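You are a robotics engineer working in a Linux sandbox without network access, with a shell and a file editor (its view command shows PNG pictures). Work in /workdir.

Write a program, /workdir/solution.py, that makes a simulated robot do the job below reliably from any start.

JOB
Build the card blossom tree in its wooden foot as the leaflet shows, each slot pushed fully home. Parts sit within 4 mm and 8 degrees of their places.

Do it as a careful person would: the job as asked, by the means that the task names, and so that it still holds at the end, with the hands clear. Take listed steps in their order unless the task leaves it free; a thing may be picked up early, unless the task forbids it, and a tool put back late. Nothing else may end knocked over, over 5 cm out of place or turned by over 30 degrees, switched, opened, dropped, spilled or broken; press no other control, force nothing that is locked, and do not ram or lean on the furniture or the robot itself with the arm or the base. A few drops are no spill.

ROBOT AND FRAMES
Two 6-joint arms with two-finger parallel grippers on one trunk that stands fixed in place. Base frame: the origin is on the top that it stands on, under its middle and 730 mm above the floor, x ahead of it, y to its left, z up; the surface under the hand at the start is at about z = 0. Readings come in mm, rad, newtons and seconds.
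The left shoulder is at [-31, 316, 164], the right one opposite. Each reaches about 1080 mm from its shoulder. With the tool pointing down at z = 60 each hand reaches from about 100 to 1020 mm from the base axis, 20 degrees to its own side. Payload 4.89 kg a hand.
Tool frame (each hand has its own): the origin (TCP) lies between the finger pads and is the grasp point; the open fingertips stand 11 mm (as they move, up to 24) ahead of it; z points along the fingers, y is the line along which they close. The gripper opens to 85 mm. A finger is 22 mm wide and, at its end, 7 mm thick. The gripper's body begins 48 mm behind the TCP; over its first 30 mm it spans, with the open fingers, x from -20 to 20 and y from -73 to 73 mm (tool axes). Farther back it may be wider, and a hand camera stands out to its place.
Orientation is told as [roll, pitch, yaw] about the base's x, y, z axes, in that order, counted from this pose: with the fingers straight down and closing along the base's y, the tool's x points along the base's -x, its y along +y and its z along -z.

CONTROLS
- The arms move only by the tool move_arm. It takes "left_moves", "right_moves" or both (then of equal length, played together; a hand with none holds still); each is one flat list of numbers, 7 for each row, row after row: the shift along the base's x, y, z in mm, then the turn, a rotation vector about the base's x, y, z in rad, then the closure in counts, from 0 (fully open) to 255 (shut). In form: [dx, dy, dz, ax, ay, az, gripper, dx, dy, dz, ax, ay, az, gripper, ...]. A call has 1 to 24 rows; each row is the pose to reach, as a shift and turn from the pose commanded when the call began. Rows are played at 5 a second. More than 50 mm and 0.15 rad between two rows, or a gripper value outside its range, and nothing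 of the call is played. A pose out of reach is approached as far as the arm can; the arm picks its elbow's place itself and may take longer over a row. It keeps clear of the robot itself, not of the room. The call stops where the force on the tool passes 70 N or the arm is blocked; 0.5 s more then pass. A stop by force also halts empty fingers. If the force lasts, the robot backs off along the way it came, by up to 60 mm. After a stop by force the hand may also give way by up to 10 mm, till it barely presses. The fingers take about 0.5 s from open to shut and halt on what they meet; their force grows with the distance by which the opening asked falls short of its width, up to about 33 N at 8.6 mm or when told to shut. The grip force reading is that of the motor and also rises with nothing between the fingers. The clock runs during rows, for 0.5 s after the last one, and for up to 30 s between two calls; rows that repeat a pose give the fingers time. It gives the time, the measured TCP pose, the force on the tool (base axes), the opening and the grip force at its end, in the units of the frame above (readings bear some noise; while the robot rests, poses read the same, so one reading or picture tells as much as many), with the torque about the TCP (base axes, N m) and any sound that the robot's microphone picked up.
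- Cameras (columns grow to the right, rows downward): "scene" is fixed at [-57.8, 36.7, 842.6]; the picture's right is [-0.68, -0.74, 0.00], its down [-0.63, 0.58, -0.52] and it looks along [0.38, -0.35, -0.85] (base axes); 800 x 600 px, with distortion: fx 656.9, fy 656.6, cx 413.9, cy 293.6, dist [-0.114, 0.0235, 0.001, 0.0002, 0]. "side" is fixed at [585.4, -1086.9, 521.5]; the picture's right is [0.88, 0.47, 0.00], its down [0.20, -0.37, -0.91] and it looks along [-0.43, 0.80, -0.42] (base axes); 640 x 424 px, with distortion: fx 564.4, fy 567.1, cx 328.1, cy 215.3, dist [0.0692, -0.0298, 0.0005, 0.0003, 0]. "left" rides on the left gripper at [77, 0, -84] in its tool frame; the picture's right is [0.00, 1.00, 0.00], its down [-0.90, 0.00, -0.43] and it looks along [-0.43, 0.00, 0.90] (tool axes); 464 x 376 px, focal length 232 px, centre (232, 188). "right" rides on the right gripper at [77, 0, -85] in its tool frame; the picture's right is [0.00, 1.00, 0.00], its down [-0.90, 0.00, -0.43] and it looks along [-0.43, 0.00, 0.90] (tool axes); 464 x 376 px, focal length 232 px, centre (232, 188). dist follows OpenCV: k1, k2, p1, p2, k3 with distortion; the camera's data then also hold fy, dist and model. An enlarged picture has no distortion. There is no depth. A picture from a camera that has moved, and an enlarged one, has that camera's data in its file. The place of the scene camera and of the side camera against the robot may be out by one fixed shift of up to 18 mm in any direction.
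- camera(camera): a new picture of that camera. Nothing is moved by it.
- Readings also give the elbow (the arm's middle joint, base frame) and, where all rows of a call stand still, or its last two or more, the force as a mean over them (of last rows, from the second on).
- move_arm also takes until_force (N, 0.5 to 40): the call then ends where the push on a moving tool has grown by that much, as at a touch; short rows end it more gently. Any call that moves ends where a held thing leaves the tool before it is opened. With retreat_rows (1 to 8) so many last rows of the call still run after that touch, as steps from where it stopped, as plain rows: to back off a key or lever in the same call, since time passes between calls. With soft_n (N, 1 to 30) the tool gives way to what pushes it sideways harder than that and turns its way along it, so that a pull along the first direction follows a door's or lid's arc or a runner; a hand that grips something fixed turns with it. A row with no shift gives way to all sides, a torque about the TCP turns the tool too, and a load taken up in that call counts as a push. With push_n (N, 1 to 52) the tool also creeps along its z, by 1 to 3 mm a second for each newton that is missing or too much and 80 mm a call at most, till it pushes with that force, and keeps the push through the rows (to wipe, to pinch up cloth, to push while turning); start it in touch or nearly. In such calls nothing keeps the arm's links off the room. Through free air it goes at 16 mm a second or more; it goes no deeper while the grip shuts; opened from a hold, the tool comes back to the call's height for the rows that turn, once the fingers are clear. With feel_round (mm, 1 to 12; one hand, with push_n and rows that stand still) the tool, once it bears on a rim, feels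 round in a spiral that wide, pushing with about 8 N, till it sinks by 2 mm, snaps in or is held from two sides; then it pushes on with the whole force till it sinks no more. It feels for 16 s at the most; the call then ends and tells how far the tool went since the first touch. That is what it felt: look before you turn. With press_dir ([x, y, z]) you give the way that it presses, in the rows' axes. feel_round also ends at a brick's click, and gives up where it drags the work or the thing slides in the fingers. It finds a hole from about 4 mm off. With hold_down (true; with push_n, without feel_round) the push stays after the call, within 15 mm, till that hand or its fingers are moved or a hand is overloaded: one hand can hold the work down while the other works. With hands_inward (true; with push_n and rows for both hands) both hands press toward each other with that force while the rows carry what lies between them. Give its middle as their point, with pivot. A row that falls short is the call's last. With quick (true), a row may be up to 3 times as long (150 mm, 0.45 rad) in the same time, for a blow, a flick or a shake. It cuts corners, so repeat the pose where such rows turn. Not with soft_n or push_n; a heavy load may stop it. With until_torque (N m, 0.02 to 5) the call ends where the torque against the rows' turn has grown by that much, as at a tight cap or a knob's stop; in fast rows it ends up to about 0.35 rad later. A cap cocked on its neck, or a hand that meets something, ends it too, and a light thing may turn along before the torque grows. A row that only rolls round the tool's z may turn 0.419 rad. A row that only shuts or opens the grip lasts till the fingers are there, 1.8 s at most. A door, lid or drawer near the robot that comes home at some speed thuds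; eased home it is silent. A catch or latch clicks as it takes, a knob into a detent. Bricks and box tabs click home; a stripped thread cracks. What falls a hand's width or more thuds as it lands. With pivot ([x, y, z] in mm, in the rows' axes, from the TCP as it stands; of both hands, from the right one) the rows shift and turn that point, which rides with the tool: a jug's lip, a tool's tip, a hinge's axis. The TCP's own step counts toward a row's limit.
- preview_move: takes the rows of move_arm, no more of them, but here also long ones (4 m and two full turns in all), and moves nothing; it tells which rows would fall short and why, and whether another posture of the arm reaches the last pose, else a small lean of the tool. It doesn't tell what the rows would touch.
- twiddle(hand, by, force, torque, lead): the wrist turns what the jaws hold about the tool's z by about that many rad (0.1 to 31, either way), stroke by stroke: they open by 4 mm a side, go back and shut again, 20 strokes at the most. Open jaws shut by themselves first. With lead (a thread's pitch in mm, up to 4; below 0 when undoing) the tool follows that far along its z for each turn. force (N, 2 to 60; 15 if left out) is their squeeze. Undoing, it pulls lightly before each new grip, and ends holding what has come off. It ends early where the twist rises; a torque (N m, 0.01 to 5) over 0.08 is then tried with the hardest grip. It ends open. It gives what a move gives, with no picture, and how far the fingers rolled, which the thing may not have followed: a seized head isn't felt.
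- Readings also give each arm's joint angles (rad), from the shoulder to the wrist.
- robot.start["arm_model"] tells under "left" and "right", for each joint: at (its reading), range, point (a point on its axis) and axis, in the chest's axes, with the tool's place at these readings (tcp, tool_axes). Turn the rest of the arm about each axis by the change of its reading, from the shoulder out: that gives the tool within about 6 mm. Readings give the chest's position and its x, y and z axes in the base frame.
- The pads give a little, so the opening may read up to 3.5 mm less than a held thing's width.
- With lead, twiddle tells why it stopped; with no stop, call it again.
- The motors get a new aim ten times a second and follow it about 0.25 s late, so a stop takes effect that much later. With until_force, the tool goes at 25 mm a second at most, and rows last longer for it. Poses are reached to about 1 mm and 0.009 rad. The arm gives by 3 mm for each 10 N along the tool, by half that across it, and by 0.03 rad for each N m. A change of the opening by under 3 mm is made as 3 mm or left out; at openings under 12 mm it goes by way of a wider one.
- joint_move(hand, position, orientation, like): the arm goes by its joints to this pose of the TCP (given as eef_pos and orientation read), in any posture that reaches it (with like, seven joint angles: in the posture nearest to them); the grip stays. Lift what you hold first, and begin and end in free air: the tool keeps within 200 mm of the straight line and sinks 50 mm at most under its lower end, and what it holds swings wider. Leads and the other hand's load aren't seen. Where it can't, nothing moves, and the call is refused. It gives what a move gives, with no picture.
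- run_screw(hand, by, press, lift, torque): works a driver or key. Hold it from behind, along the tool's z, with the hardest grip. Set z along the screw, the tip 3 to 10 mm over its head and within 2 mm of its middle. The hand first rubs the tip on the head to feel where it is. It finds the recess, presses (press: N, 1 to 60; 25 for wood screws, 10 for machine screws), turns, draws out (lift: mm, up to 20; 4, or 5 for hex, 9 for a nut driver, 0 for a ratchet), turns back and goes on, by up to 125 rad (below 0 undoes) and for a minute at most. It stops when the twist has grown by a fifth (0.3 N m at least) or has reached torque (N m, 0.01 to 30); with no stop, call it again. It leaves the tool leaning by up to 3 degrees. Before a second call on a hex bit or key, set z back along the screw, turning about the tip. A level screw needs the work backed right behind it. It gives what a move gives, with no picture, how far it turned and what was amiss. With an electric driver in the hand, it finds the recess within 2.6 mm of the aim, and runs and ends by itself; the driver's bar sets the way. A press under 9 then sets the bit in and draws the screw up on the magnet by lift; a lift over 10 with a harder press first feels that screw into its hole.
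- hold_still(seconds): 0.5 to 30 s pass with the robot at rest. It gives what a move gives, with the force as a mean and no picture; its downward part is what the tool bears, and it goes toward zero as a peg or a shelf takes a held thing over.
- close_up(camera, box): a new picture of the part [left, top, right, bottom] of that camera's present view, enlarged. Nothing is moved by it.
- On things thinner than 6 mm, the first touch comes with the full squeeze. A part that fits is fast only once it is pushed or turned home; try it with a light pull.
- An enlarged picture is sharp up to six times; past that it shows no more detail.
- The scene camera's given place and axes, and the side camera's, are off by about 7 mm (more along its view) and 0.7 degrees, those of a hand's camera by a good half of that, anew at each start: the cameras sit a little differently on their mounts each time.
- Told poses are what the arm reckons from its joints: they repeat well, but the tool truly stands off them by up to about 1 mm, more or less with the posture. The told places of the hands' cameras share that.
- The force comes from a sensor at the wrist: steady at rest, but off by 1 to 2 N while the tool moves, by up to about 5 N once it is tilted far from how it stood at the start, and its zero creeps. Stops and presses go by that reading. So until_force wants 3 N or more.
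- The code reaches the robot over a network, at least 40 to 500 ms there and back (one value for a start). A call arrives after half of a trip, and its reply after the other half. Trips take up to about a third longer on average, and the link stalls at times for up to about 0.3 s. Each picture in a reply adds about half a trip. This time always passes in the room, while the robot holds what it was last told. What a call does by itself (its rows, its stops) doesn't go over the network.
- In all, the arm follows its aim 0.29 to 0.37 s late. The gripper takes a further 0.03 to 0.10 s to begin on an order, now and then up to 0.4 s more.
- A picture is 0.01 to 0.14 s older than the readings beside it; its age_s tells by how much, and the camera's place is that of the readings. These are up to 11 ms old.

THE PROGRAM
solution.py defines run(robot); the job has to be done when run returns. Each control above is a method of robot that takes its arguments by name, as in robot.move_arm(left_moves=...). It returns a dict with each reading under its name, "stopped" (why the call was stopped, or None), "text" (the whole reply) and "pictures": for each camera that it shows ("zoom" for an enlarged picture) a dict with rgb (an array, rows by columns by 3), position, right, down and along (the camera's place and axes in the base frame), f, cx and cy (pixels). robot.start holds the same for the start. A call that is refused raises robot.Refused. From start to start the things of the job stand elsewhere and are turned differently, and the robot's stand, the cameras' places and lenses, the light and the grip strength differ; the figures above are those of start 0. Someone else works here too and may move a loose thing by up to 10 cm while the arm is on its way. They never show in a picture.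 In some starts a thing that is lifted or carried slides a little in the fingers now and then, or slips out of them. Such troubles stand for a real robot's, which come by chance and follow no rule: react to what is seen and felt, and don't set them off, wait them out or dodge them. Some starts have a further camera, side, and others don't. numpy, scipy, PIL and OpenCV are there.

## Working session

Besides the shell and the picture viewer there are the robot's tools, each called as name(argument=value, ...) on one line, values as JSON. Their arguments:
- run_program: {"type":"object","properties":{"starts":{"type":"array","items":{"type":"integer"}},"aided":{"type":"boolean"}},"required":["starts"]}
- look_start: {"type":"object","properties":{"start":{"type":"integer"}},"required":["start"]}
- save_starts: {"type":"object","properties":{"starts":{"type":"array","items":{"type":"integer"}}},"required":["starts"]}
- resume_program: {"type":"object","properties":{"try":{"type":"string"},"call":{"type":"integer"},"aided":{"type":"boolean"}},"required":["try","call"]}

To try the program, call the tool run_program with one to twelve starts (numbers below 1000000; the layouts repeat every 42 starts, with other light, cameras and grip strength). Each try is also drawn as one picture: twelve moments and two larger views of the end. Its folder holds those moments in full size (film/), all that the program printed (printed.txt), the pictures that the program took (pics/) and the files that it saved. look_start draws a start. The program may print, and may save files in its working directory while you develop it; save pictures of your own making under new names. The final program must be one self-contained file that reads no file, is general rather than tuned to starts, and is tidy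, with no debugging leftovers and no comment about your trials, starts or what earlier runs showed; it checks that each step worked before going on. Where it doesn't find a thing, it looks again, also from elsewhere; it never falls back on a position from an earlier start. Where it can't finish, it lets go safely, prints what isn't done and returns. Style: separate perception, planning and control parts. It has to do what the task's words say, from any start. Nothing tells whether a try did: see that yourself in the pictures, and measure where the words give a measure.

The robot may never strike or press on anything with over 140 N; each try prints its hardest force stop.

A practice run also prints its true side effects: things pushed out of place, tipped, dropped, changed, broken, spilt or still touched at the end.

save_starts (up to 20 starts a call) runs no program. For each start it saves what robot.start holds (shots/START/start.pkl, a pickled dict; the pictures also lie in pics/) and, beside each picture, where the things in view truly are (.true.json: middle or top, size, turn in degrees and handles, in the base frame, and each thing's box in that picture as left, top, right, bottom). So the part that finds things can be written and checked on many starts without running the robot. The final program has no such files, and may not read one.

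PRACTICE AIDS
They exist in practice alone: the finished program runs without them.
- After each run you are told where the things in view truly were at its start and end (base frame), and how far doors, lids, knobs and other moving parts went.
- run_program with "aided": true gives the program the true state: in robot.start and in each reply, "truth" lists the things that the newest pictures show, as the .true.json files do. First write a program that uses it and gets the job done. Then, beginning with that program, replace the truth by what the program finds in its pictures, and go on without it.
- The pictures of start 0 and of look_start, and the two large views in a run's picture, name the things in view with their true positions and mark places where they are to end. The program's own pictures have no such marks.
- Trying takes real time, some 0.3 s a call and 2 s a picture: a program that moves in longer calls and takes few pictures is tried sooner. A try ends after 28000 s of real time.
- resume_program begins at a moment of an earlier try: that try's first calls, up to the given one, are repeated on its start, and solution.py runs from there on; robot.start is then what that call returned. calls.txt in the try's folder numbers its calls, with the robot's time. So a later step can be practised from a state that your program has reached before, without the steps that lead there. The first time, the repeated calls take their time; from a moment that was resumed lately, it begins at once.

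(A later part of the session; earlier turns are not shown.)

```bash
cd /workdir; cat dev/src/80_job.py
```

```text
# ======================================================================================
# Control: the job
# ======================================================================================

MOST_SETBACKS = 36
MOST_DETOURS = 6
MOST_MISSES = 6
MOST_PULLS = 8
DRAG_LIFT, PINCH_LIFT, SWEEP_PRESS = 2.0, 1.0, 1.0
NUDGES = [(0, 0, 0), (0, 0, 0), (1.5, 0, 0), (-1.5, 0, 0), (0, 1.5, 0), (0, -1.5, 0)]
LIGHT_PUSH, FIRM_PUSH = 3.5, 10.0
ENGAGED, NEARLY_HOME = 7.0, 2.5


class Changed(Trouble):
    """Things are no longer as the plan has them."""


class Vanished(Trouble):
    """A thing is nowhere near its place."""


class Missed(Trouble):
    """A part was not where the hand went for it."""

    def __init__(self, part):
        super().__init__(f"the hand missed {part}")
        self.part = part


class Stuck(Exception):
    """The job cannot be finished."""


def push_for(thing):
    """How hard a part may be pushed into its slot; a firm push on a branch would rock the tree."""
    return LIGHT_PUSH if thing.kind == "disc" else FIRM_PUSH


def between_fingers(hold):
    """A part's pose in the tool frame, once the fingers have pressed it flat between them."""
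    normal = np.sign(hold[1, 1]) * np.array([0.0, 1.0, 0.0])
    result = pose(turn=np.cross(hold[:3, 1], normal)) @ hold
    result[:3, 3] = hold[:3, 3] * (1, 0, 1)
    return result


class Job:
    """Carries out the plan step by step, and plans anew whenever a step turns out otherwise."""

    def __init__(self, robot):
        self.arms = Arms(robot)
        self.sight = Sight(robot)
        self.table = Scene(unpacked_kit(), {hand: ArmState(self.arms.joints(hand)) for hand in HANDS}, known=False)
        self.planned = self.table
        self.first_pictures = []
        self.origins = {}
        self.dropped = set()
        self.faults = []
        self.misses = collections.Counter()

    @property
    def scene(self):
        """The table as last seen, with the arms as they stand now."""
        scene = self.table
        for hand in HANDS:
            opening = max(self.arms.width(hand), CARD_THICKNESS)
            scene = scene.with_arm(hand, joints=self.arms.joints(hand), opening=opening)
        return scene

    # Getting about

    def travel(self, hand, joints):
        """Takes an arm along a free path, round postures that the robot rules out. Tells whether it got there."""
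        for _ in range(MOST_DETOURS):
            route = find_route(self.scene, hand, joints)
            if route is None:
                break
            for leg in route_legs(self.scene, hand, route):
                ruled_out = self.arms.out_of_reach(hand, leg)
                if ruled_out:
                    self.table = self.table.barring(hand, *inverse_kinematics(hand, ruled_out[:2])[0])
                    break
                self.arms.follow(hand, leg)
            else:
                return True
        return False

    def go_to(self, hand, tool):
        joints, reached = inverse_kinematics(hand, tool)
        if not (reached[0] and self.travel(hand, joints[0])):
            self.table = self.table.barring(hand, joints[0])
            raise Trouble(f"no free path for the {hand} arm")

    def rise(self, hand):
        self.arms.go_to_height(hand, lookout(self.scene, hand, self.arms.tool(hand))[2, 3], 10.0)

    def resting(self, hand):
        return joint_distance(self.arms.joints(hand), np.r_[REST[:5], self.arms.joints(hand)[5]]) < 60

    def rest(self, hand):
        """Takes an arm back out of the way; the other one goes first if it bars the path."""
        def withdrawn(arm):
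            roll = np.clip(self.arms.joints(arm)[5], -1.5, 1.5)
            return self.resting(arm) or self.travel(arm, np.r_[REST[:5], roll])

        if not (withdrawn(hand) or (withdrawn(OTHER[hand]) and withdrawn(hand))):
            raise Trouble(f"no free path back for the {hand} arm")

    def visit(self, hand, tools):
        """Brings a hand to a stop at each of these poses to which there is a free path."""
        for tool in tools:
            if self.travel(hand, inverse_kinematics(hand, tool)[0][0]):
                self.arms.pause()
                yield tool

    # Looking

    def overviews(self):
        """Takes wide and closer pictures from high above, round after round, and gives all that there are after each."""
        wide, close = [], []
        for views in SURVEY_ROUNDS:
            self.rest("right")
            for _ in self.visit("left", roomy_poses(self.scene, "left", [viewing_tool(*view) for view in views])):
                wide.append(self.sight.picture(self.scene, "left"))
                close.append(self.sight.picture(self.scene, "left", UPPER_MIDDLE))
            if wide:
                yield wide, close

    def survey(self):
        """Finds all things, from further places if one does not show. Returns the pictures."""
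        missing = ["rack5", "rack4", "stand", "foot", "leaflet"]
        for wide, close in self.overviews():
            for root in list(missing):
                found = self.sight.find_anywhere(self.scene, root, wide)
                if found:
                    self.table = found
                    missing.remove(root)
            if not missing:
                self.table = replace(self.table, known=True)
                return wide + close
        raise Vanished(f"not found: {', '.join(missing)}")

    def examine(self, part, spot):
        """Takes a close look at a spot of the table. Tells whether the fallen disc is there."""
        for hand in HANDS:
            self.rest(OTHER[hand])
            for _ in self.visit(hand, views_of_fallen(self.scene.seated(part, None, spot), hand, part)[:2]):
                found = self.sight.fallen_pose(self.scene.seated(part, None, spot), hand, part)
                if found is not None:
                    self.table = self.table.seated(part, None, found)
                    return True
        return False

    def seek(self, part):
        """Searches the table for a disc that has fallen."""
        for wide, close in self.overviews():
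            spots = self.sight.fallen_discs(self.scene, part, close + wide, self.first_pictures)
            if any(self.examine(part, spot) for spot in spots):
                return

    def calibrate(self, hand, pictures):
        self.rest(OTHER[hand])
        things = self.table.things
        middle = 0.65 * things["foot"].pose[:3, 3] + 0.35 * things["rack5"].pose[:3, 3] + 30 * UP
        views = views_around(self.scene, hand, middle, ((240, 300, 380, 450), (380, 450, 300)), 0.3)
        pictures = pictures + [self.sight.picture(self.scene, hand) for _ in self.visit(hand, views)]
        if len(pictures) < 2:
            raise Stuck(f"no room to calibrate the {hand} camera")
        self.table = self.sight.calibrate(self.scene, hand, pictures)

    def check_plan(self):
        for root in ROOTS:
            distance, angle = gap(self.table.things[root].pose, self.planned.things[root].pose)
            if distance > 5 or angle > 0.05:
                raise Changed(f"the {root} has moved")

    def look(self, hand, name):
        """Finds a thing, and all that stands with it, exactly."""
        root = self.table.root(name)
        self.arms.pause()
        fit = self.sight.look(self.scene, hand, root)
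        if fit.score(self.table.group(root)) < SURE_SCORE:
            self.table = self.sight.glance(self.scene, hand)
            fit = self.sight.look(self.scene, hand, root)
        if fit.score(self.table.group(root)) < LEAST_SCORE:
            raise Vanished(f"the {root} is not where it was") if root in ROOTS else Missed(root)
        self.table = replace(self.table, things=fit.things)
        return fit

    def measure_hold(self, hand, root):
        """Finds with the other hand's camera how a part sits in the fingers: where it is, or else held up to it."""
        viewer, part = OTHER[hand], self.table.arms[hand].part
        elsewhere = self.visit(hand, itertools.islice(showing_poses(self.scene, hand, root), 3))
        for _ in itertools.chain([self.arms.tool(hand)], elsewhere):
            found = None
            for _ in self.visit(viewer, views_of_load(self.scene, viewer, root)[:4]):
                found = self.sight.held_pose(self.scene, viewer, part, root)
                if found is not None:
                    self.table = self.table.with_arm(hand, hold=inverse(self.arms.tool(hand)) @ found)
                    break
            self.rest(viewer)
            if found is not None:
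                return

    def inspect(self):
        """Looks at the tree from its sides, and notes the parts that do not show in their seats."""
        self.rest("right")
        group = self.table.group("foot")
        views = views_around(self.scene, "left", self.table.things["foot"].pose[:3, 3] + 120 * UP, [(300, 400, 520)], 0.8)
        pictures = [self.sight.picture_of(self.scene, "left", group) for _ in self.visit("left", views[:4])]
        if not pictures:
            raise Stuck("no room to inspect the tree")
        self.faults = self.sight.badly_seated(self.scene, pictures)

    # Steps

    def approach(self, hand, name, aim, rise, point):
        """Lines a hand up over a pose near a thing; aim gives that pose from the table as last seen."""
        self.rest(OTHER[hand])
        hover = shifted(aim(), rise * UP)
        close_by = gap(self.arms.tool(hand), hover)[0] < 40
        self.go_to(hand, hover if close_by else lookout(self.scene, hand, hover))
        self.arms.pause()
        self.table = self.sight.glance(self.scene, hand)
        self.check_plan()
        if self.arms.go_to_height(hand, aim()[2, 3] + rise, 12.0, 8.0):
            raise Bumped(f"the {hand} hand met something")
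        self.look(hand, name)
        self.check_plan()
        self.arms.align(hand, shifted(aim(), rise * UP), point)

    def take_hold(self, step):
        """Shuts the fingers on a seated part."""
        def aim():
            return self.table.things[step.part].pose @ step.grasp.tool

        self.arms.open(step.hand, WORK_OPENING)
        self.approach(step.hand, step.part, aim, step.rise, (0, 0, FINGERTIP))
        met_something = self.arms.go_to_height(step.hand, aim()[2, 3], 4.0, 5.0)
        if met_something or not self.arms.grip(step.hand):
            self.let_go(step.hand, aim()[2, 3] + step.rise)
            raise Missed(step.part)

    def let_go(self, hand, height):
        self.arms.release(hand)
        self.arms.go_to_height(hand, height, 9.0)

    def pick(self, step):
        self.take_hold(step)
        self.lift(step, between_fingers(inverse(self.arms.tool(step.hand)) @ self.table.things[step.part].pose))

    def lift(self, step, hold):
        self.origins[step.part] = self.table.things[step.part]
        self.misses[step.part] = 0
        self.table = self.table.taken(step.hand, step.part, hold)
        self.arms.shift(step.hand, step.rise * UP, 7.0)
        self.rise(step.hand)

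    def pinch(self, step):
        """Sets the open fingertips on the table around a lying disc, and lifts it by its rim."""
        def aim():
            return self.table.things[step.part].pose @ step.grasp.tool

        hand = step.hand
        self.arms.open(hand, PINCH_OPENING)
        self.approach(hand, step.part, aim, step.rise, (0, 0, FINGERTIP))
        if not self.arms.go_to_height(hand, PINCH_HEIGHT + 6, 4.0, 5.0):
            self.arms.go_to_height(hand, PINCH_HEIGHT - 8, 1.0, LIGHT_PUSH)
        on_table = abs(self.arms.height(hand) - PINCH_HEIGHT) < 5
        self.arms.shift(hand, PINCH_LIFT * UP, 2.0)
        if not (on_table and self.arms.grip(hand, 2 * DISC_RADIUS)):
            self.arms.open(hand, PINCH_OPENING)
            raise Missed(step.part)
        self.lift(step, inverse(self.arms.tool(hand)) @ self.table.things[step.part].pose)

    def sweep(self, step):
        """Reaches in just over the table from where the disc is to end, and draws it back along that way."""
        hand = step.hand
        self.rest(OTHER[hand])
        self.arms.open(hand, 0.0)
        self.go_to(hand, shifted(step.tool, step.way + (OFF_TABLE + step.rise) * UP))
        if self.arms.shift(hand, -step.rise * UP, 6.0, 6.0) or self.arms.shift(hand, -step.way, 5.0, 6.0):
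            raise Bumped(f"the {hand} hand met something")
        self.arms.shift(hand, -2 * OFF_TABLE * UP, 1.0, LIGHT_PUSH)
        self.arms.shift(hand, -SWEEP_PRESS * UP, 1.0)
        self.arms.shift(hand, step.way, 4.0, 2 * FIRM_PUSH)
        self.arms.shift(hand, step.rise * UP, 9.0)
        self.arms.release(hand)
        if not self.examine(step.part, shifted(self.table.things[step.part].pose, step.way)):
            raise Missed(step.part)

    def take_over(self, step):
        hand, giver = step.hand, OTHER[step.hand]
        self.rest(hand)
        self.arms.open(hand, WORK_OPENING)
        self.go_to(giver, step.place @ inverse(self.table.arms[giver].hold))
        self.go_to(hand, shifted(step.place @ step.grasp.tool, step.rise * UP))
        self.arms.pause()
        aim = self.scene.pose_of(step.part) @ step.grasp.tool
        self.arms.align(hand, shifted(aim, step.rise * UP), (0, 0, FINGERTIP))
        if self.arms.go_to_height(hand, aim[2, 3], 4.0, 5.0) or not self.arms.grip(hand):
            self.let_go(hand, aim[2, 3] + step.rise)
            raise Missed(step.part)
        hold = inverse(self.arms.tool(hand)) @ self.scene.pose_of(step.part)
        self.table = self.table.with_arm(giver, part=None, hold=None).taken(hand, step.part, between_fingers(hold))
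        self.arms.release(giver)
        self.arms.shift(hand, step.rise * UP, 7.0)

    def place(self, step):
        hand, hold, thing = step.hand, self.table.arms[step.hand].hold, self.table.things[step.part]

        def aim():
            nudge = pose(NUDGES[self.misses[step.part] % len(NUDGES)])
            return mating_pose(self.table, step) @ nudge @ inverse(hold)

        self.approach(hand, step.on, aim, step.rise, apply(hold, (0, 0, thing.shape.outline[:, 1].min())))
        home, highest = aim()[2, 3], lookout(self.scene, hand, self.arms.tool(hand))[2, 3]
        self.arms.push_down(hand, home, push_for(thing))
        short_by = self.arms.height(hand) - home
        if short_by > ENGAGED:
            self.arms.go_to_height(hand, min(home + step.rise + min(short_by, 30), highest), 7.0)
            self.misses[step.part] += 1
            self.look(hand, step.on)
            self.measure_hold(hand, self.table.root(step.on))
            raise Changed(f"{step.part} did not go into its slot")
        self.table = self.table.seated(step.part, step.on, step.seat)
        self.let_go(hand, home + step.rise)
        if self.look(hand, step.part).support[step.part] < LEAST_SCORE or short_by > NEARLY_HOME:
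            self.inspect()
            if self.faults:
                raise Changed(f"{self.faults[0]} does not sit well")

    def press(self, step):
        self.misses[step.part] += 1
        self.take_hold(step)
        height = self.arms.height(step.hand)
        self.arms.shift(step.hand, -ENGAGED * UP, 1.45, push_for(self.table.things[step.part]))
        self.let_go(step.hand, height + step.rise)
        self.inspect()

    def drag(self, step):
        hand, root = step.hand, self.table.root(step.part)
        self.take_hold(step)
        hover = self.arms.height(hand) + step.rise
        self.arms.shift(hand, DRAG_LIFT * UP, 2.0)
        hold = inverse(self.arms.tool(hand)) @ self.table.things[root].pose
        for _ in range(MOST_PULLS):
            change = step.goal @ inverse(self.table.things[root].pose)
            self.arms.slide(hand, change @ self.arms.tool(hand), 3.0, FIRM_PUSH)
            moved = self.arms.tool(hand) @ hold
            self.table = self.table.moved(root, level_pose(*moved[:2, 3], yaw_of(moved)))
            distance, angle = gap(self.table.things[root].pose, step.goal)
            if distance < 1.5 and angle < 0.02:
                break
        self.let_go(hand, hover)
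        self.look(hand, root)

    def perform(self, step):
        actions = {Pick: self.pick, Place: self.place, Drag: self.drag, Press: self.press,
                   Sweep: self.sweep, Pinch: self.pinch, TakeOver: self.take_over}
        actions[type(step)](step)
        self.planned = after(self.planned, [step])
        self.check_plan()

    # The whole

    def get_ready(self):
        """Finds the things and calibrates the cameras, as far as that is still to be done."""
        if not self.table.known:
            self.first_pictures = self.survey()
        for hand in HANDS:
            if hand not in self.sight.calibrated:
                self.calibrate(hand, self.first_pictures if hand == "left" else [])

    def next_steps(self):
        """The steps to take now; none once the tree is finished and inspected."""
        self.planned = self.scene
        tight = replace(self.planned, least_room=TIGHT_ROOM)
        for name in self.faults:
            steps = plan_press(tight, name) if name in tight.things and self.misses[name] < MOST_MISSES - 1 else []
            if steps:
                return steps
        for name, thing in tight.things.items():
            if thing.lying and not held_parts(tight) and not retrievable(self.planned, name):
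                steps = plan_sweep(self.planned, name) or plan_sweep(tight, name)
                if steps:
                    return steps
        hopeless = [part for part in held_parts(tight) if self.misses[part] >= MOST_MISSES]
        for scene in () if hopeless else (self.planned, tight):
            steps = plan_job(scene)
            if steps is not None:
                return steps
        for part in hopeless or held_parts(tight):
            self.misses[part] = 0
            steps = plan_put_back(tight, tight.things[part].on, self.origins[part])
            if steps:
                return steps
        if any(arm.barred for arm in tight.arms.values()):
            self.table = self.table.with_arm("left", barred=()).with_arm("right", barred=())
            return self.next_steps()
        raise Stuck("there is no way to go on")

    def back_off(self, hand, trouble):
        """Lifts a hand clear. Later plans avoid a posture in which it was stopped or could not see."""
        if isinstance(trouble, (Blocked, Vanished)):
            self.table = self.table.barring(hand, self.arms.joints(hand))
        with contextlib.suppress(Blocked):
            self.rise(hand)
        if self.arms.holding[hand] and isinstance(trouble, Bumped):
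            self.misses[self.table.arms[hand].part] += 1
            self.measure_hold(hand, "foot")

    def recover(self, trouble):
        """Brings the hands clear and the picture of the table up to date."""
        for hand in HANDS:
            part = self.table.arms[hand].part
            if part is None:
                self.arms.release(hand)
            elif not self.arms.holding[hand]:
                self.table = self.table.seated(part, self.origins[part].on, self.origins[part].seat)
                self.dropped.add(part)
            if not isinstance(trouble, Changed) and not self.resting(hand):
                self.back_off(hand, trouble)
        if isinstance(trouble, (Vanished, Bumped)) and self.table.known:
            with contextlib.suppress(Vanished):
                self.survey()
        if isinstance(trouble, Missed):
            self.reckon_with_miss(trouble.part)

    def reckon_with_miss(self, part):
        """A disc that slipped and is not back in its rack is sought; a part that cannot be had is given up."""
        self.misses[part] += 1
        thing = self.table.things[part]
        if thing.on in HANDS:
            return
        if self.misses[part] >= MOST_MISSES:
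            self.table = self.table.without(part)
        elif part in self.dropped and thing.kind == "disc":
            self.seek(part)

    def build(self):
        """Works until the tree is finished and has been inspected."""
        for hand in HANDS:
            self.arms.shift(hand, 150 * UP, 30.0)
            self.arms.open(hand, WORK_OPENING)
        trouble, inspected = None, False
        for _ in range(MOST_SETBACKS):
            try:
                if trouble:
                    self.recover(trouble)
                trouble = None
                self.get_ready()
                steps = self.next_steps()
                if inspected and not steps:
                    return
                for step in steps:
                    self.perform(step)
                inspected = not steps
                if inspected:
                    self.inspect()
            except Trouble as setback:
                print(f"Setback: {setback}.")
                trouble = setback
        raise Stuck("there were too many setbacks")

    def set_down(self, hand):
        """Gets rid of the part in a hand: back where it came from, or else on a free spot of the table."""
        part = self.table.arms[hand].part
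        self.planned = self.scene
        with contextlib.suppress(Trouble):
            for step in plan_put_back(self.planned, hand, self.origins[part]):
                self.perform(step)
        for tool in self.visit(hand, free_spots(self.scene, hand) if self.arms.holding[hand] else []):
            self.arms.shift(hand, -60 * UP, 3.0, FIRM_PUSH)
            self.table = self.table.with_arm(hand, part=None, hold=None).without(part)
            self.let_go(hand, tool[2, 3] + 60)
            break

    def wind_up(self):
        """Leaves the hands empty and clear of the table."""
        for hand in HANDS:
            with contextlib.suppress(Trouble, Stuck):
                if self.arms.holding[hand] and self.table.arms[hand].part:
                    self.set_down(hand)
                self.arms.release(hand)
                self.rest(hand)

    def shortcomings(self):
        things = self.table.things
        return ([f"the {card} card is not in the foot" for card in CARDS if card not in things or things[card].on != "foot"]
                + [f"a tip of the {tip.card} card lacks its {tip.colour} disc" for tip in open_tips(self.table)]
                + [f"{name} does not show in its seat" for name in self.faults])


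def run(robot):
    job = Job(robot)
    try:
        job.build()
    except (Stuck, Trouble) as reason:
        print(f"Stopping: {reason}.")
    job.wind_up()
    shortcomings = job.shortcomings()
    print("Not done: " + "; ".join(shortcomings) + "." if shortcomings else "The tree is built.")
```

```bash
cd /workdir; cat dev/src/65_job_plan.py
```

```text
# ======================================================================================
# Planning: which hand takes which part, and how
# ======================================================================================

WORK_OPENING, PINCH_OPENING = 17.0, 58.0
PINCH_HEIGHT = 19.5
OFF_TABLE = 5.0
GOOD_ROOM = np.array([22.0, 6.5, 8.0])
TIGHT_ROOM = (4.0, 0.5, 0.5)
TOUCHING_ROOM = (0.0, -5.0, -30.0)
HOVER_ROOM = 18.0
SECURE_DEPTH = 32
LONGEST_DRAG = 42.0
WIDEST_TWIST = 0.35
DRAG_COST = 8.0
FAIR_COST = 34.0
WAITING_COST = 4.0
RETRIEVAL_BONUS = 40.0


@dataclass(frozen=True, eq=False)
class Grasp:
    """The tool's pose in the frame of a part, and how awkward that is."""
    tool: np.ndarray
    cost: float


@dataclass(frozen=True)
class Pick:
    """Takes a part out of its seat; rise is the height over the seat at which the hand hovers."""
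    hand: str
    part: str
    grasp: Grasp
    rise: float


@dataclass(frozen=True)
class Place:
    """Puts the part in a hand into a seat, which is a pose in the frame of what it is to rest on."""
    hand: str
    part: str
    on: str
    seat: np.ndarray
    rise: float


@dataclass(frozen=True)
class Drag(Pick):
    """Draws a thing over the table to a goal, by a part that sits in it."""
    goal: np.ndarray


@dataclass(frozen=True)
class Press(Pick):
    """Grips a part that sits badly and pushes it home."""


@dataclass(frozen=True)
class Pinch(Pick):
    """Takes a disc that lies on the table by its rim."""


@dataclass(frozen=True)
class TakeOver(Pick):
    """Takes a disc by its faces out of the other hand, which holds it up at a place."""
    place: np.ndarray


@dataclass(frozen=True)
class Sweep:
    """Draws a lying disc along a way over the table, with the tool at a pose that sets a fingertip on it."""
    hand: str
    part: str
    tool: np.ndarray
    way: np.ndarray
    rise: float


def shallowness(shape, tool):
    """By how much a grasp falls short of the depth at which a part that slides down stays between the pads."""
    pad = itertools.product(np.linspace(-0.5, 0.5, 7) * FINGER_WIDTH, [0], np.linspace(-12, FINGERTIP, 10))
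    pad = apply(tool, list(pad))
    slid = pad[:, ::2] + np.outer(np.arange(SECURE_DEPTH), (0, 1))[:, None]
    return np.logical_or.accumulate((shape.outline_distance(slid) > 0).all(1)).sum()


def grasps_round(kind, spots):
    """Grasps that lean in a part's plane, the handiest first.

    A spot is (x, z, how far beside it the fingers pass, how far beyond it they reach, cost); its mirror image is one too.
    """
    grasps = []
    for x, z, aside, depth, cost in sorted(set(spots) | {(-x, z, -aside, *rest) for x, z, aside, *rest in spots}):
        for lean, roll in itertools.product(range(-60, 61, 15), (0, np.pi)):
            tool = pose((x, 0, z), (0, np.radians(lean), 0)) @ pose((aside, 0, FINGERTIP - depth), (0, 0, roll)) @ TOOL_DOWN
            grasps.append(Grasp(tool, cost + (lean / 20) ** 2 + 0.45 * shallowness(SHAPES[kind], tool)))
    return sorted(grasps, key=lambda grasp: grasp.cost)


BRANCH_SPOTS = [(55, 149, 0, 16, 6), (105, 109, 0, 16, 14)]
GRASPS = {"short": grasps_round("short", [(0, 110, 0, 19, 0), (0, 118, 0, 12, 0)] + BRANCH_SPOTS),
          "tall": grasps_round("tall", [(0, 185, 0, 19, 0), (0, 193, 0, 12, 0)] + BRANCH_SPOTS),
          "disc": grasps_round("disc", [(6.5, 4, 11, 11, 0), (0, 0, 0, -5, 0)])}
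RIM_GRASPS = [Grasp(inverse(LYING) @ level_pose(0, 0, np.radians(twist + side), PINCH_HEIGHT) @ TOOL_DOWN, abs(twist) / 10)
              for twist in range(-50, 51, 10) for side in (-90, 90)]


def cost_of(option):
    return option[0]


def passage(scenes, hand, joints, reached, touching=()):
    """Gaps (3, n) in all these scenes along a line of joint angles, as far as the arm can follow it."""
    smooth = np.r_[True, np.abs(np.diff(joints, axis=0)).max(1) < 0.3]
    joints = joints[np.logical_and.accumulate(reached & smooth)]
    gaps = np.full((3, len(joints)), FAR)
    for scene in scenes:
        if len(joints):
            gaps = np.minimum(gaps, scene.clearances(hand, joints, touching, alone=True))
        roomy = np.logical_and.accumulate((gaps.T >= scene.least_room).all(1))
        joints, gaps = joints[roomy], gaps[:, roomy]
    return gaps


def tightness(gaps):
    return 6 * (np.maximum(1 - gaps.min(1) / GOOD_ROOM, 0) ** 2).sum()


def blindness(scene, tool, root):
    """The cost of a pose from which the fingers hide much of a thing."""
    thing = scene.things[root]
    points, gripper = apply(thing.pose, thing.shape.edges.points), placed_spheres(tool[None], hand_spheres(10.0))[0]
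    seen = in_view(tool, points) & ~spheres_hide(gripper, (tool @ CAMERA_MOUNT)[:3, 3], points)
    return 60 * max(0.55 - seen.mean(), 0)


def crosses_short_card(thing):
    return thing.kind == "tall" and thing.on == "foot"


def freeing_rise(thing):
    """The lift that takes a seated part well clear of its seat."""
    return 150.0 if crosses_short_card(thing) else 45.0


@functools.lru_cache(maxsize=None)
def plausible_grasps(scene, hand, name):
    """The grasps with which a hand can stand at a seated part, and can see the seat from above."""
    thing = scene.things[name]
    grasps = GRASPS[thing.kind]
    tools = thing.pose @ np.array([grasp.tool for grasp in grasps])
    joints, good = postures(scene, hand, tools)
    good &= in_view(tools, thing.pose[:3, 3] - freeing_rise(thing) * UP)
    if good.any():
        gaps = scene.with_arm(hand, opening=WORK_OPENING).clearances(hand, joints[good], alone=True)
        good[good] = (np.transpose(gaps) >= scene.least_room).all(1)
    return set(itertools.compress(grasps, good))


@functools.lru_cache(maxsize=None)
def access(scene, hand, name, grasp):
    """Cost of taking a seated part out, or of putting it in, and the height to hover over its seat."""
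    thing = scene.things[name]
    first = round(freeing_rise(thing) / 15)
    rises = np.maximum(15.0 * np.arange(first + 7), OFF_TABLE * thing.fallen)
    tools = shifted(thing.pose @ grasp.tool, np.outer(rises, UP))
    scenes = scene.with_arm(hand, opening=WORK_OPENING), scene.taken(hand, name, inverse(grasp.tool))
    supports = (thing.on, "short") if crosses_short_card(thing) else (thing.on,)
    gaps = passage(scenes, hand, *postures(scene, hand, tools), supports)
    if gaps.shape[1] <= first:
        return np.inf, None
    room = np.minimum(gaps[1:, first:].min(0), HOVER_ROOM)
    hover = first + np.argmax(room > room.max() - 2)
    unseen = blindness(scene, tools[hover], thing.on) if thing.kind in CARDS else 0.0
    return tightness(gaps[:, :hover + 1]) + unseen, rises[hover]


def best_transfer(source, target, hand, name, limit=np.inf):
    """Cost and grasp for taking a part from its seat in one scene to its seat in another."""
    best = None
    if source.arms[hand].part or source.things[name].on in HANDS:
        return np.inf, None
    for grasp in GRASPS[source.things[name].kind]:
        if grasp.cost >= limit:
            break
        if not all(grasp in plausible_grasps(scene, hand, name) for scene in (source, target)):
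            continue
        cost = grasp.cost + access(source, hand, name, grasp)[0]
        if cost < limit:
            cost += access(target, hand, name, grasp)[0]
        if cost < limit:
            limit, best = cost, grasp
    return (limit if best else np.inf), best


@functools.lru_cache(maxsize=None)
def rim_pinches(scene, hand, name):
    """The ways in which a hand can get a fallen disc by its rim, the best first: each a hold and the steps to it."""
    thing, options = scene.things[name], []
    if thing.on == hand:
        return [(scene.arms[hand].hold, [])]
    for grasp in RIM_GRASPS if thing.lying and not held_parts(scene) else ():
        tools = shifted(thing.pose @ grasp.tool, np.outer((OFF_TABLE, 20, 35, 50, 65), UP))
        gaps = passage([scene.with_arm(hand, opening=PINCH_OPENING)], hand, *postures(scene, hand, tools))
        if gaps.shape[1] == len(tools):
            options.append((grasp.cost + tightness(gaps), inverse(grasp.tool), [Pinch(hand, name, grasp, 50.0)]))
    return [option[1:] for option in sorted(options, key=cost_of)]


def open_spots(scene):
    """Places (x, y) in front of the robot, those first that lie farthest from all things."""
    spheres = np.array(list(itertools.product(range(200, 500, 70), range(-550, 60, 75), [0.0], [150.0])))
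    return spheres[np.argsort(-scene.thing_gaps(spheres, held_parts(scene))), :2]


def meeting_place(scene, taker, grasp):
    """A pose at which the other hand can hold its disc upright for this one to take; or None."""
    giver, scene = OTHER[taker], scene.with_arm(taker, joints=REST, opening=WORK_OPENING)
    hold = scene.arms[giver].hold
    fingers = (placed_spheres(tool[None], hand_spheres(scene.arms[hand].opening))
               for hand, tool in ((taker, grasp.tool), (giver, inverse(hold))))
    if sphere_gaps(*fingers).min() < 4:
        return None
    places = np.array([level_pose(*spot, yaw, height) for height in (300, 420) for spot in open_spots(scene)
                       for yaw in np.arange(8) * np.pi / 4])
    places = places[postures(scene, taker, places @ grasp.tool)[1]]
    for tool in roomy_poses(scene, giver, places @ inverse(hold)):
        meeting = scene.with_arm(giver, joints=inverse_kinematics(giver, tool)[0][0])
        joints, good = postures(scene, taker, shifted(tool @ hold @ grasp.tool, np.outer((0, 30, 60, 90), UP)))
        if good.all() and (np.transpose(meeting.clearances(taker, joints)) > (TRAVEL_ROOM, 3.0, 0.0)).all():
            return tool @ hold
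    return None


def retrieve(source, target, hand, name):
    """Cost and steps for a fallen disc: the other hand lifts it by its rim and holds it up for this one."""
    giver, thing = OTHER[hand], target.things[name]
    pinches = rim_pinches(source, giver, name)
    grasps = [grasp for grasp in GRASPS["disc"] if pinches and grasp in plausible_grasps(target, hand, name)]
    for grasp, (hold, steps) in itertools.product(grasps, pinches):
        cost, rise = access(target, hand, name, grasp)
        lifted = source.taken(giver, name, hold).with_arm(giver, opening=2 * DISC_RADIUS)
        place = meeting_place(lifted, hand, grasp) if np.isfinite(cost) else None
        if place is not None:
            handing_on = [TakeOver(hand, name, grasp, 60.0, place), Place(hand, name, thing.on, thing.seat, rise)]
            return grasp.cost + cost - RETRIEVAL_BONUS, steps + handing_on
    return np.inf, []


def carry(source, target, hand, name, limit=np.inf):
    """Cost and steps for one part, from where it is in one scene to its seat in another."""
    thing = source.things[name]
    if thing.lying or (thing.on in HANDS and source.arms[thing.on].opening > DISC_RADIUS):
        return retrieve(source, target, hand, name)
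    if source.arms[hand].part == name:
        cost, grasp, steps = None, Grasp(inverse(source.arms[hand].hold), 0.0), []
    else:
        cost, grasp = best_transfer(source, target, hand, name, limit)
        if grasp is None:
            return np.inf, []
        steps = [Pick(hand, name, grasp, access(source, hand, name, grasp)[1])]
    placing, rise = access(target, hand, name, grasp)
    return (cost if steps else placing), steps + [Place(hand, name, target.things[name].on, target.things[name].seat, rise)]


def cheapest_carry(source, targets, hands, name, limit=np.inf):
    best = (np.inf, [])
    for hand, target in itertools.product(hands, targets):
        option = carry(source, target, hand, name, min(limit, best[0]))
        if option[0] < best[0]:
            best = option
    return best


def quarter_in_foot(scene, card):
    return round(wrap(yaw_of(scene.things[card].pose) - yaw_of(scene.things["foot"].pose)) / (np.pi / 2))


def dragged(scene, name, goal):
    return scene if goal is None else scene.moved(name, goal)


def after(scene, steps):
    """The scene once these steps are done."""
    for step in steps:
        if isinstance(step, Place):
            scene = scene.seated(step.part, step.on, step.seat)
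        elif isinstance(step, Drag):
            scene = scene.moved(scene.root(step.part), step.goal)
    return scene


def plan_drag(scene, name, goal, hands=HANDS):
    """Cost and steps for drawing a thing on the table to a goal, if it has one."""
    if goal is None:
        return 0.0, []
    way = goal[:3, 3] - scene.things[name].pose[:3, 3]
    parts = [part for part, thing in scene.things.items() if thing.on == name]
    if not parts:
        return np.inf, []
    handle = "tall" if "tall" in parts else max(parts, key=lambda part: scene.things[part].pose[:3, 3] @ way)
    moved = scene.moved(name, goal)
    cost, grasp, hand = min((best_transfer(scene, moved, hand, handle, 12.0) + (hand,) for hand in hands), key=cost_of)
    if grasp is None:
        return np.inf, []
    return DRAG_COST + cost / 2, [Drag(hand, handle, grasp, access(scene, hand, handle, grasp)[1], goal)]


def plan_cards(scene, quarter, goal, limit):
    """Cost and steps for the cards that are not in the foot yet, and for drawing the foot to its goal.

    quarter tells the short card's slot.
    """
    if scene.things["tall"].on == "foot":
        return plan_drag(scene, "foot", goal)
    started = scene.things["short"].on == "foot"
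    halves = [scene] if started else [scene.seated("short", "foot", foot_seat(quarter + turn)) for turn in (0, 2)]
    half = dragged(halves[0], "foot", goal)
    trees = [half.seated("tall", "foot", foot_seat(quarter + turn)) for turn in (1, 3)]

    def short_card(source, targets, hands, room):
        cost, steps = (0.0, []) if started else cheapest_carry(source, targets, hands, "short", room)
        more, drag = plan_drag(after(source, steps), "foot", goal, hands) if cost < room else (0.0, [])
        return cost + more, steps + drag

    cost, tall = cheapest_carry(half, trees, HANDS, "tall", limit)
    more, short = short_card(scene, halves, HANDS, limit - cost)
    best = (cost + more, short + tall)
    if started or held_parts(scene):
        return best
    # The short card in the foot can bar the way back to the stand: then both are taken out first.
    no_short, no_tall = scene.without("short"), scene.without("tall")
    halves = [half.without("tall") for half in halves]
    for hand, tall_first in itertools.product(HANDS, (False, True)):
        room = min(limit, best[0]) - WAITING_COST
        cost, tall = cheapest_carry(scene if tall_first else no_short, trees, [hand], "tall", room)
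        more, short = short_card(no_tall if tall_first else scene, halves, [OTHER[hand]], room - cost)
        if cost + more < room:
            picks = tall[:1] + short[:1] if tall_first else short[:1] + tall[:1]
            best = (cost + more + WAITING_COST, picks + short[1:] + tall[1:])
    return best


def open_tips(scene):
    """The tips without a disc, in the leaflet's order."""
    return [tip for tip in TIPS
            if not any(thing.on == tip.card and gap(thing.seat, tip.seat())[0] < 1 for thing in scene.things.values())]


def on_tip(scene, name, tip):
    """The two scenes with a disc on a tip."""
    return [scene.seated(name, tip.card, tip.seat() @ level_pose(0, 0, turn)) for turn in (0, np.pi)]


def plan_disc(scene, tip):
    """Cost and steps for one tip, if a disc is left for it. Each hand favours the discs on its own side."""
    discs = [name for name, thing in scene.things.items() if thing.colour == tip.colour and thing.on not in CARDS]
    best = (np.inf if discs else 0.0, [])
    discs = [name for name in discs if name in held_parts(scene)] or discs
    for hand, handicap in zip(HANDS, (0.0, 1.5)):
        for name in sorted(discs, key=lambda name: scene.things[name].pose[1, 3] * MIRROR[hand][1]):
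            cost, steps = cheapest_carry(scene, on_tip(scene, name, tip), [hand], name, best[0] - handicap - 0.5)
            if cost + handicap < best[0]:
                best = (cost + handicap, steps)
    return best


def plan_discs(scene, limit=np.inf):
    """Cost and steps for the open tips. A tip that the others bar is served first among its colour."""
    tips = open_tips(scene)
    for _ in range(4):
        cost, steps = 0.0, []
        for tip in tips:
            more, disc_steps = plan_disc(after(scene, steps), tip)
            cost, steps = cost + more, steps + disc_steps
            if cost >= limit:
                break
        else:
            return cost, steps
        first = [other.colour for other in tips].index(tip.colour)
        if np.isfinite(cost) or tips[first] == tip:
            break
        tips.insert(first, tips.pop(tips.index(tip)))
    return np.inf, []


def free_goals(scene, name, distances, directions, twists=(0,)):
    """Poses close to its home to which a thing can be drawn over the table without meeting another."""
    group = scene.group(name)
    outline, _ = sample_outline(SHAPES[name].footprint[:, :2], 12.0)
    spheres = [np.c_[outline, np.tile((20.0, 2.0), (len(outline), 1))]]
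    spheres += [placed_spheres((inverse(scene.things[name].pose) @ scene.things[part].pose)[None],
                               scene.things[part].shape.spheres())[0] for part in group if part != name]
    robot = np.concatenate([MAST_SPHERES] + [pedestal_spheres(hand) for hand in HANDS])
    for distance, direction, twist in itertools.product(distances, directions, twists):
        goal = scene.things[name].seat @ level_pose(distance * np.cos(direction), distance * np.sin(direction), twist)
        passed = placed_spheres(np.array([blend(scene.things[name].pose, goal, 0.5), goal]), np.concatenate(spheres))
        if min(scene.thing_gaps(passed, group).min(), sphere_gaps(passed, robot).min()) > 6:
            yield goal


def free_rack(scene, rack):
    """Steps after which each disc of a rack can be taken."""
    def open_to_a_hand(then):
        return all(any(np.isfinite(best_transfer(then, then, hand, disc)[0]) for hand in HANDS)
                   for disc in then.group(rack) if disc != rack)

    if not held_parts(scene) and not open_to_a_hand(scene):
        for goal in free_goals(scene, rack, [LONGEST_DRAG], (np.pi / 2, -np.pi / 2)):
            cost, steps = plan_drag(scene, rack, goal)
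            if np.isfinite(cost) and open_to_a_hand(after(scene, steps)):
                return steps
    return []


def with_cards_in(scene, quarter):
    """The scene as it will be once both cards are in the foot."""
    for turn, card in enumerate(CARDS):
        if scene.things[card].on != "foot":
            scene = scene.seated(card, "foot", foot_seat(quarter + turn))
    return scene


def roomy_foot_goals(scene, quarter):
    """Some goals for the foot, the first of which leave the hands most ways to reach the tree's tips."""
    def ways(goal):
        tree = with_cards_in(scene.moved("foot", goal), quarter)
        tips = [tip for tip in open_tips(tree) if tip.colour == "pink"] or open_tips(tree)
        trials = [tree.with_thing("trial", Thing("disc", np.eye(4))).seated("trial", tip.card, tip.seat()) for tip in tips]
        return min((sum(len(plausible_grasps(trial, hand, "trial")) for hand in HANDS) for trial in trials), default=1)

    def distance_from_arm(goal):
        return np.linalg.norm(goal[:3, 3] - ARM_BASE)

    goals = free_goals(scene, "foot", (LONGEST_DRAG / 2, LONGEST_DRAG), np.arange(16) * np.pi / 8,
                       (0, WIDEST_TWIST, -WIDEST_TWIST))
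    rated = [(ways(goal), goal) for goal in sorted(goals, key=distance_from_arm, reverse=True)[:36]]
    return [goal for count, goal in sorted(rated, key=cost_of, reverse=True) if count][:12]


def plan_trunk(scene):
    """The steps that put the cards in, with the foot where its tips can be reached; or None."""
    quarters = [quarter_in_foot(scene, "short")] if scene.things["short"].on == "foot" else [0, 1]
    best_cost, best_steps, trees = 1000.0, None, []

    def foot_goals():
        yield None
        for number, goal in enumerate(roomy_foot_goals(scene, quarters[0]) if best_cost > FAIR_COST else ()):
            if best_cost > FAIR_COST + 2 * (number + 1):
                yield goal

    for goal in foot_goals():
        for quarter in quarters:
            disc_cost = plan_discs(with_cards_in(dragged(scene, "foot", goal), quarter), best_cost)[0]
            if disc_cost < best_cost:
                trees.append((disc_cost, quarter, goal))
                cost, steps = plan_cards(scene, quarter, goal, best_cost - disc_cost)
                if disc_cost + cost < best_cost:
                    best_cost, best_steps = disc_cost + cost, steps
    if best_cost < FAIR_COST + 2 * DRAG_COST:
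        return best_steps
    for stand_goal in free_goals(scene, "stand", [LONGEST_DRAG], np.arange(8) * np.pi / 4):
        drag_cost, drag = plan_drag(scene, "stand", stand_goal)
        for disc_cost, quarter, goal in sorted(trees, key=cost_of)[:6]:
            spent = drag_cost + disc_cost
            if spent < best_cost:
                cost, steps = plan_cards(after(scene, drag), quarter, goal, best_cost - spent)
                if spent + cost < best_cost:
                    best_cost, best_steps = spent + cost, drag + steps
    return best_steps


def plan_job(scene):
    """The steps that finish the tree, or None. Things that stand too tight are drawn aside a little."""
    for cached in (access, plausible_grasps, rim_pinches, lowest_heading):
        cached.cache_clear()
    if any(card not in scene.things for card in CARDS):
        return None
    steps = []
    for rack in RACKS:
        steps += free_rack(after(scene, steps), rack)
    trunk = plan_trunk(after(scene, steps))
    if trunk is None:
        return None
    cost, discs = plan_discs(after(scene, steps + trunk))
    return steps + trunk + discs if np.isfinite(cost) else None


def plan_put_back(scene, hand, origin):
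    """The step that returns the part in a hand to the seat that it came from, if there is a way."""
    name = scene.arms[hand].part
    seats = [origin.seat @ level_pose(0, 0, turn) for turn in (0, np.pi) if origin.on]
    return cheapest_carry(scene, [scene.seated(name, origin.on, seat) for seat in seats], [hand], name)[1]


def retrievable(scene, name):
    """Whether a fallen disc can be brought to a tip that takes its colour."""
    return any(cheapest_carry(scene, on_tip(scene, name, tip), HANDS, name)[1]
               for tip in open_tips(scene) if tip.colour == scene.things[name].colour)


def plan_sweep(scene, name):
    """The step that draws a lying disc out to where it can be retrieved, if there is a way."""
    frame = scene.things[name].pose
    tools = np.array([level_pose(*frame[:2, 3], yaw, CARD_THICKNESS) @ pose(turn=(0, lean, 0))
                      @ pose((-np.sign(lean) * FINGER_WIDTH / 2, 0, FINGERTIP)) @ TOOL_DOWN
                      for lean in (0, 0.35, -0.35, 0.6, -0.6, 0.85, -0.85) for yaw in np.arange(24) * np.pi / 12])

    def can_follow(hand, tool, shifts):
        shut, line = scene.without(name).with_arm(hand, opening=0.0), shifted(tool, shifts + OFF_TABLE * UP)
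        return passage([shut], hand, *postures(scene, hand, line)).shape[1] == len(shifts)

    touches = [(hand, tool) for tool in tools for hand in HANDS if can_follow(hand, tool, np.zeros((1, 3)))]
    for distance, direction in itertools.product((60, 110, 170, 240) if touches else (), np.arange(16) * np.pi / 8):
        way = distance * np.array([np.cos(direction), np.sin(direction), 0])
        shifts = np.linspace(0 * way, way, distance // 10)
        gaps = scene.thing_gaps(np.c_[frame[:3, 3] + shifts, np.full(len(shifts), DISC_RADIUS)], [name])
        if gaps.min() > min(gaps[0], 3) - 1 and gaps[-1] > 15 and retrievable(scene.moved(name, shifted(frame, way)), name):
            for hand, tool in touches:
                if can_follow(hand, tool, np.r_[shifts, way + np.outer((20, 40, 60), UP)]):
                    return [Sweep(hand, name, tool, way, 60.0)]
    return []


def plan_press(scene, name):
    """The step that pushes a part home, if there is a way."""
    return [Press(pick.hand, name, pick.grasp, pick.rise) for pick in cheapest_carry(scene, [scene], HANDS, name)[1][:1]]


def mating_pose(scene, step):
    """Where to set a part down. The tall card meets both the foot and the short card, which has some play in it."""
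    seat = scene.things[step.on].pose @ step.seat
    if (step.part, step.on) != ("tall", "foot"):
        return seat
    crossing = (0, 0, CROSSING_HEIGHT)
    return shifted(seat, (apply(scene.things["short"].pose, crossing) - apply(seat, crossing)) * (0.5, 0.5, 0))


def free_spots(scene, hand):
    """Tool poses that hold a hand's part just over a free spot of the table, the roomiest first."""
    arm = scene.arms[hand]
    upright = pose(-scene.things[arm.part].shape.outline[:, 1].min() * UP)
    standing = FACE_UP if arm.opening > DISC_RADIUS else upright
    places = [level_pose(*spot, yaw, 30) @ standing for spot in open_spots(scene) for yaw in np.arange(6) * np.pi / 3]
    return roomy_poses(scene, hand, places @ inverse(arm.hold))


def lookout(scene, hand, hover):
    """The highest pose straight over a hovering hand's that leaves it as much room, and a free way there."""
    tools = shifted(hover, np.outer(np.arange(0, 121, 10), UP))
    joints, reached = inverse_kinematics(hand, tools)
    bars = bar_gaps(scene.arms[hand], joints)
    gaps = passage([replace(scene, least_room=TOUCHING_ROOM)], hand, joints, reached & (bars >= bars[0]))
    first = gaps[:, :1]
    passable = np.logical_and.accumulate(((gaps >= np.minimum(first, GOOD_ROOM[:, None]) - 1) | (first < 0)).all(0))
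    enough = passable & (gaps >= np.minimum(first, HOVER_ROOM) - 1).all(0)
    return tools[np.flatnonzero(enough).max(initial=0)]
```

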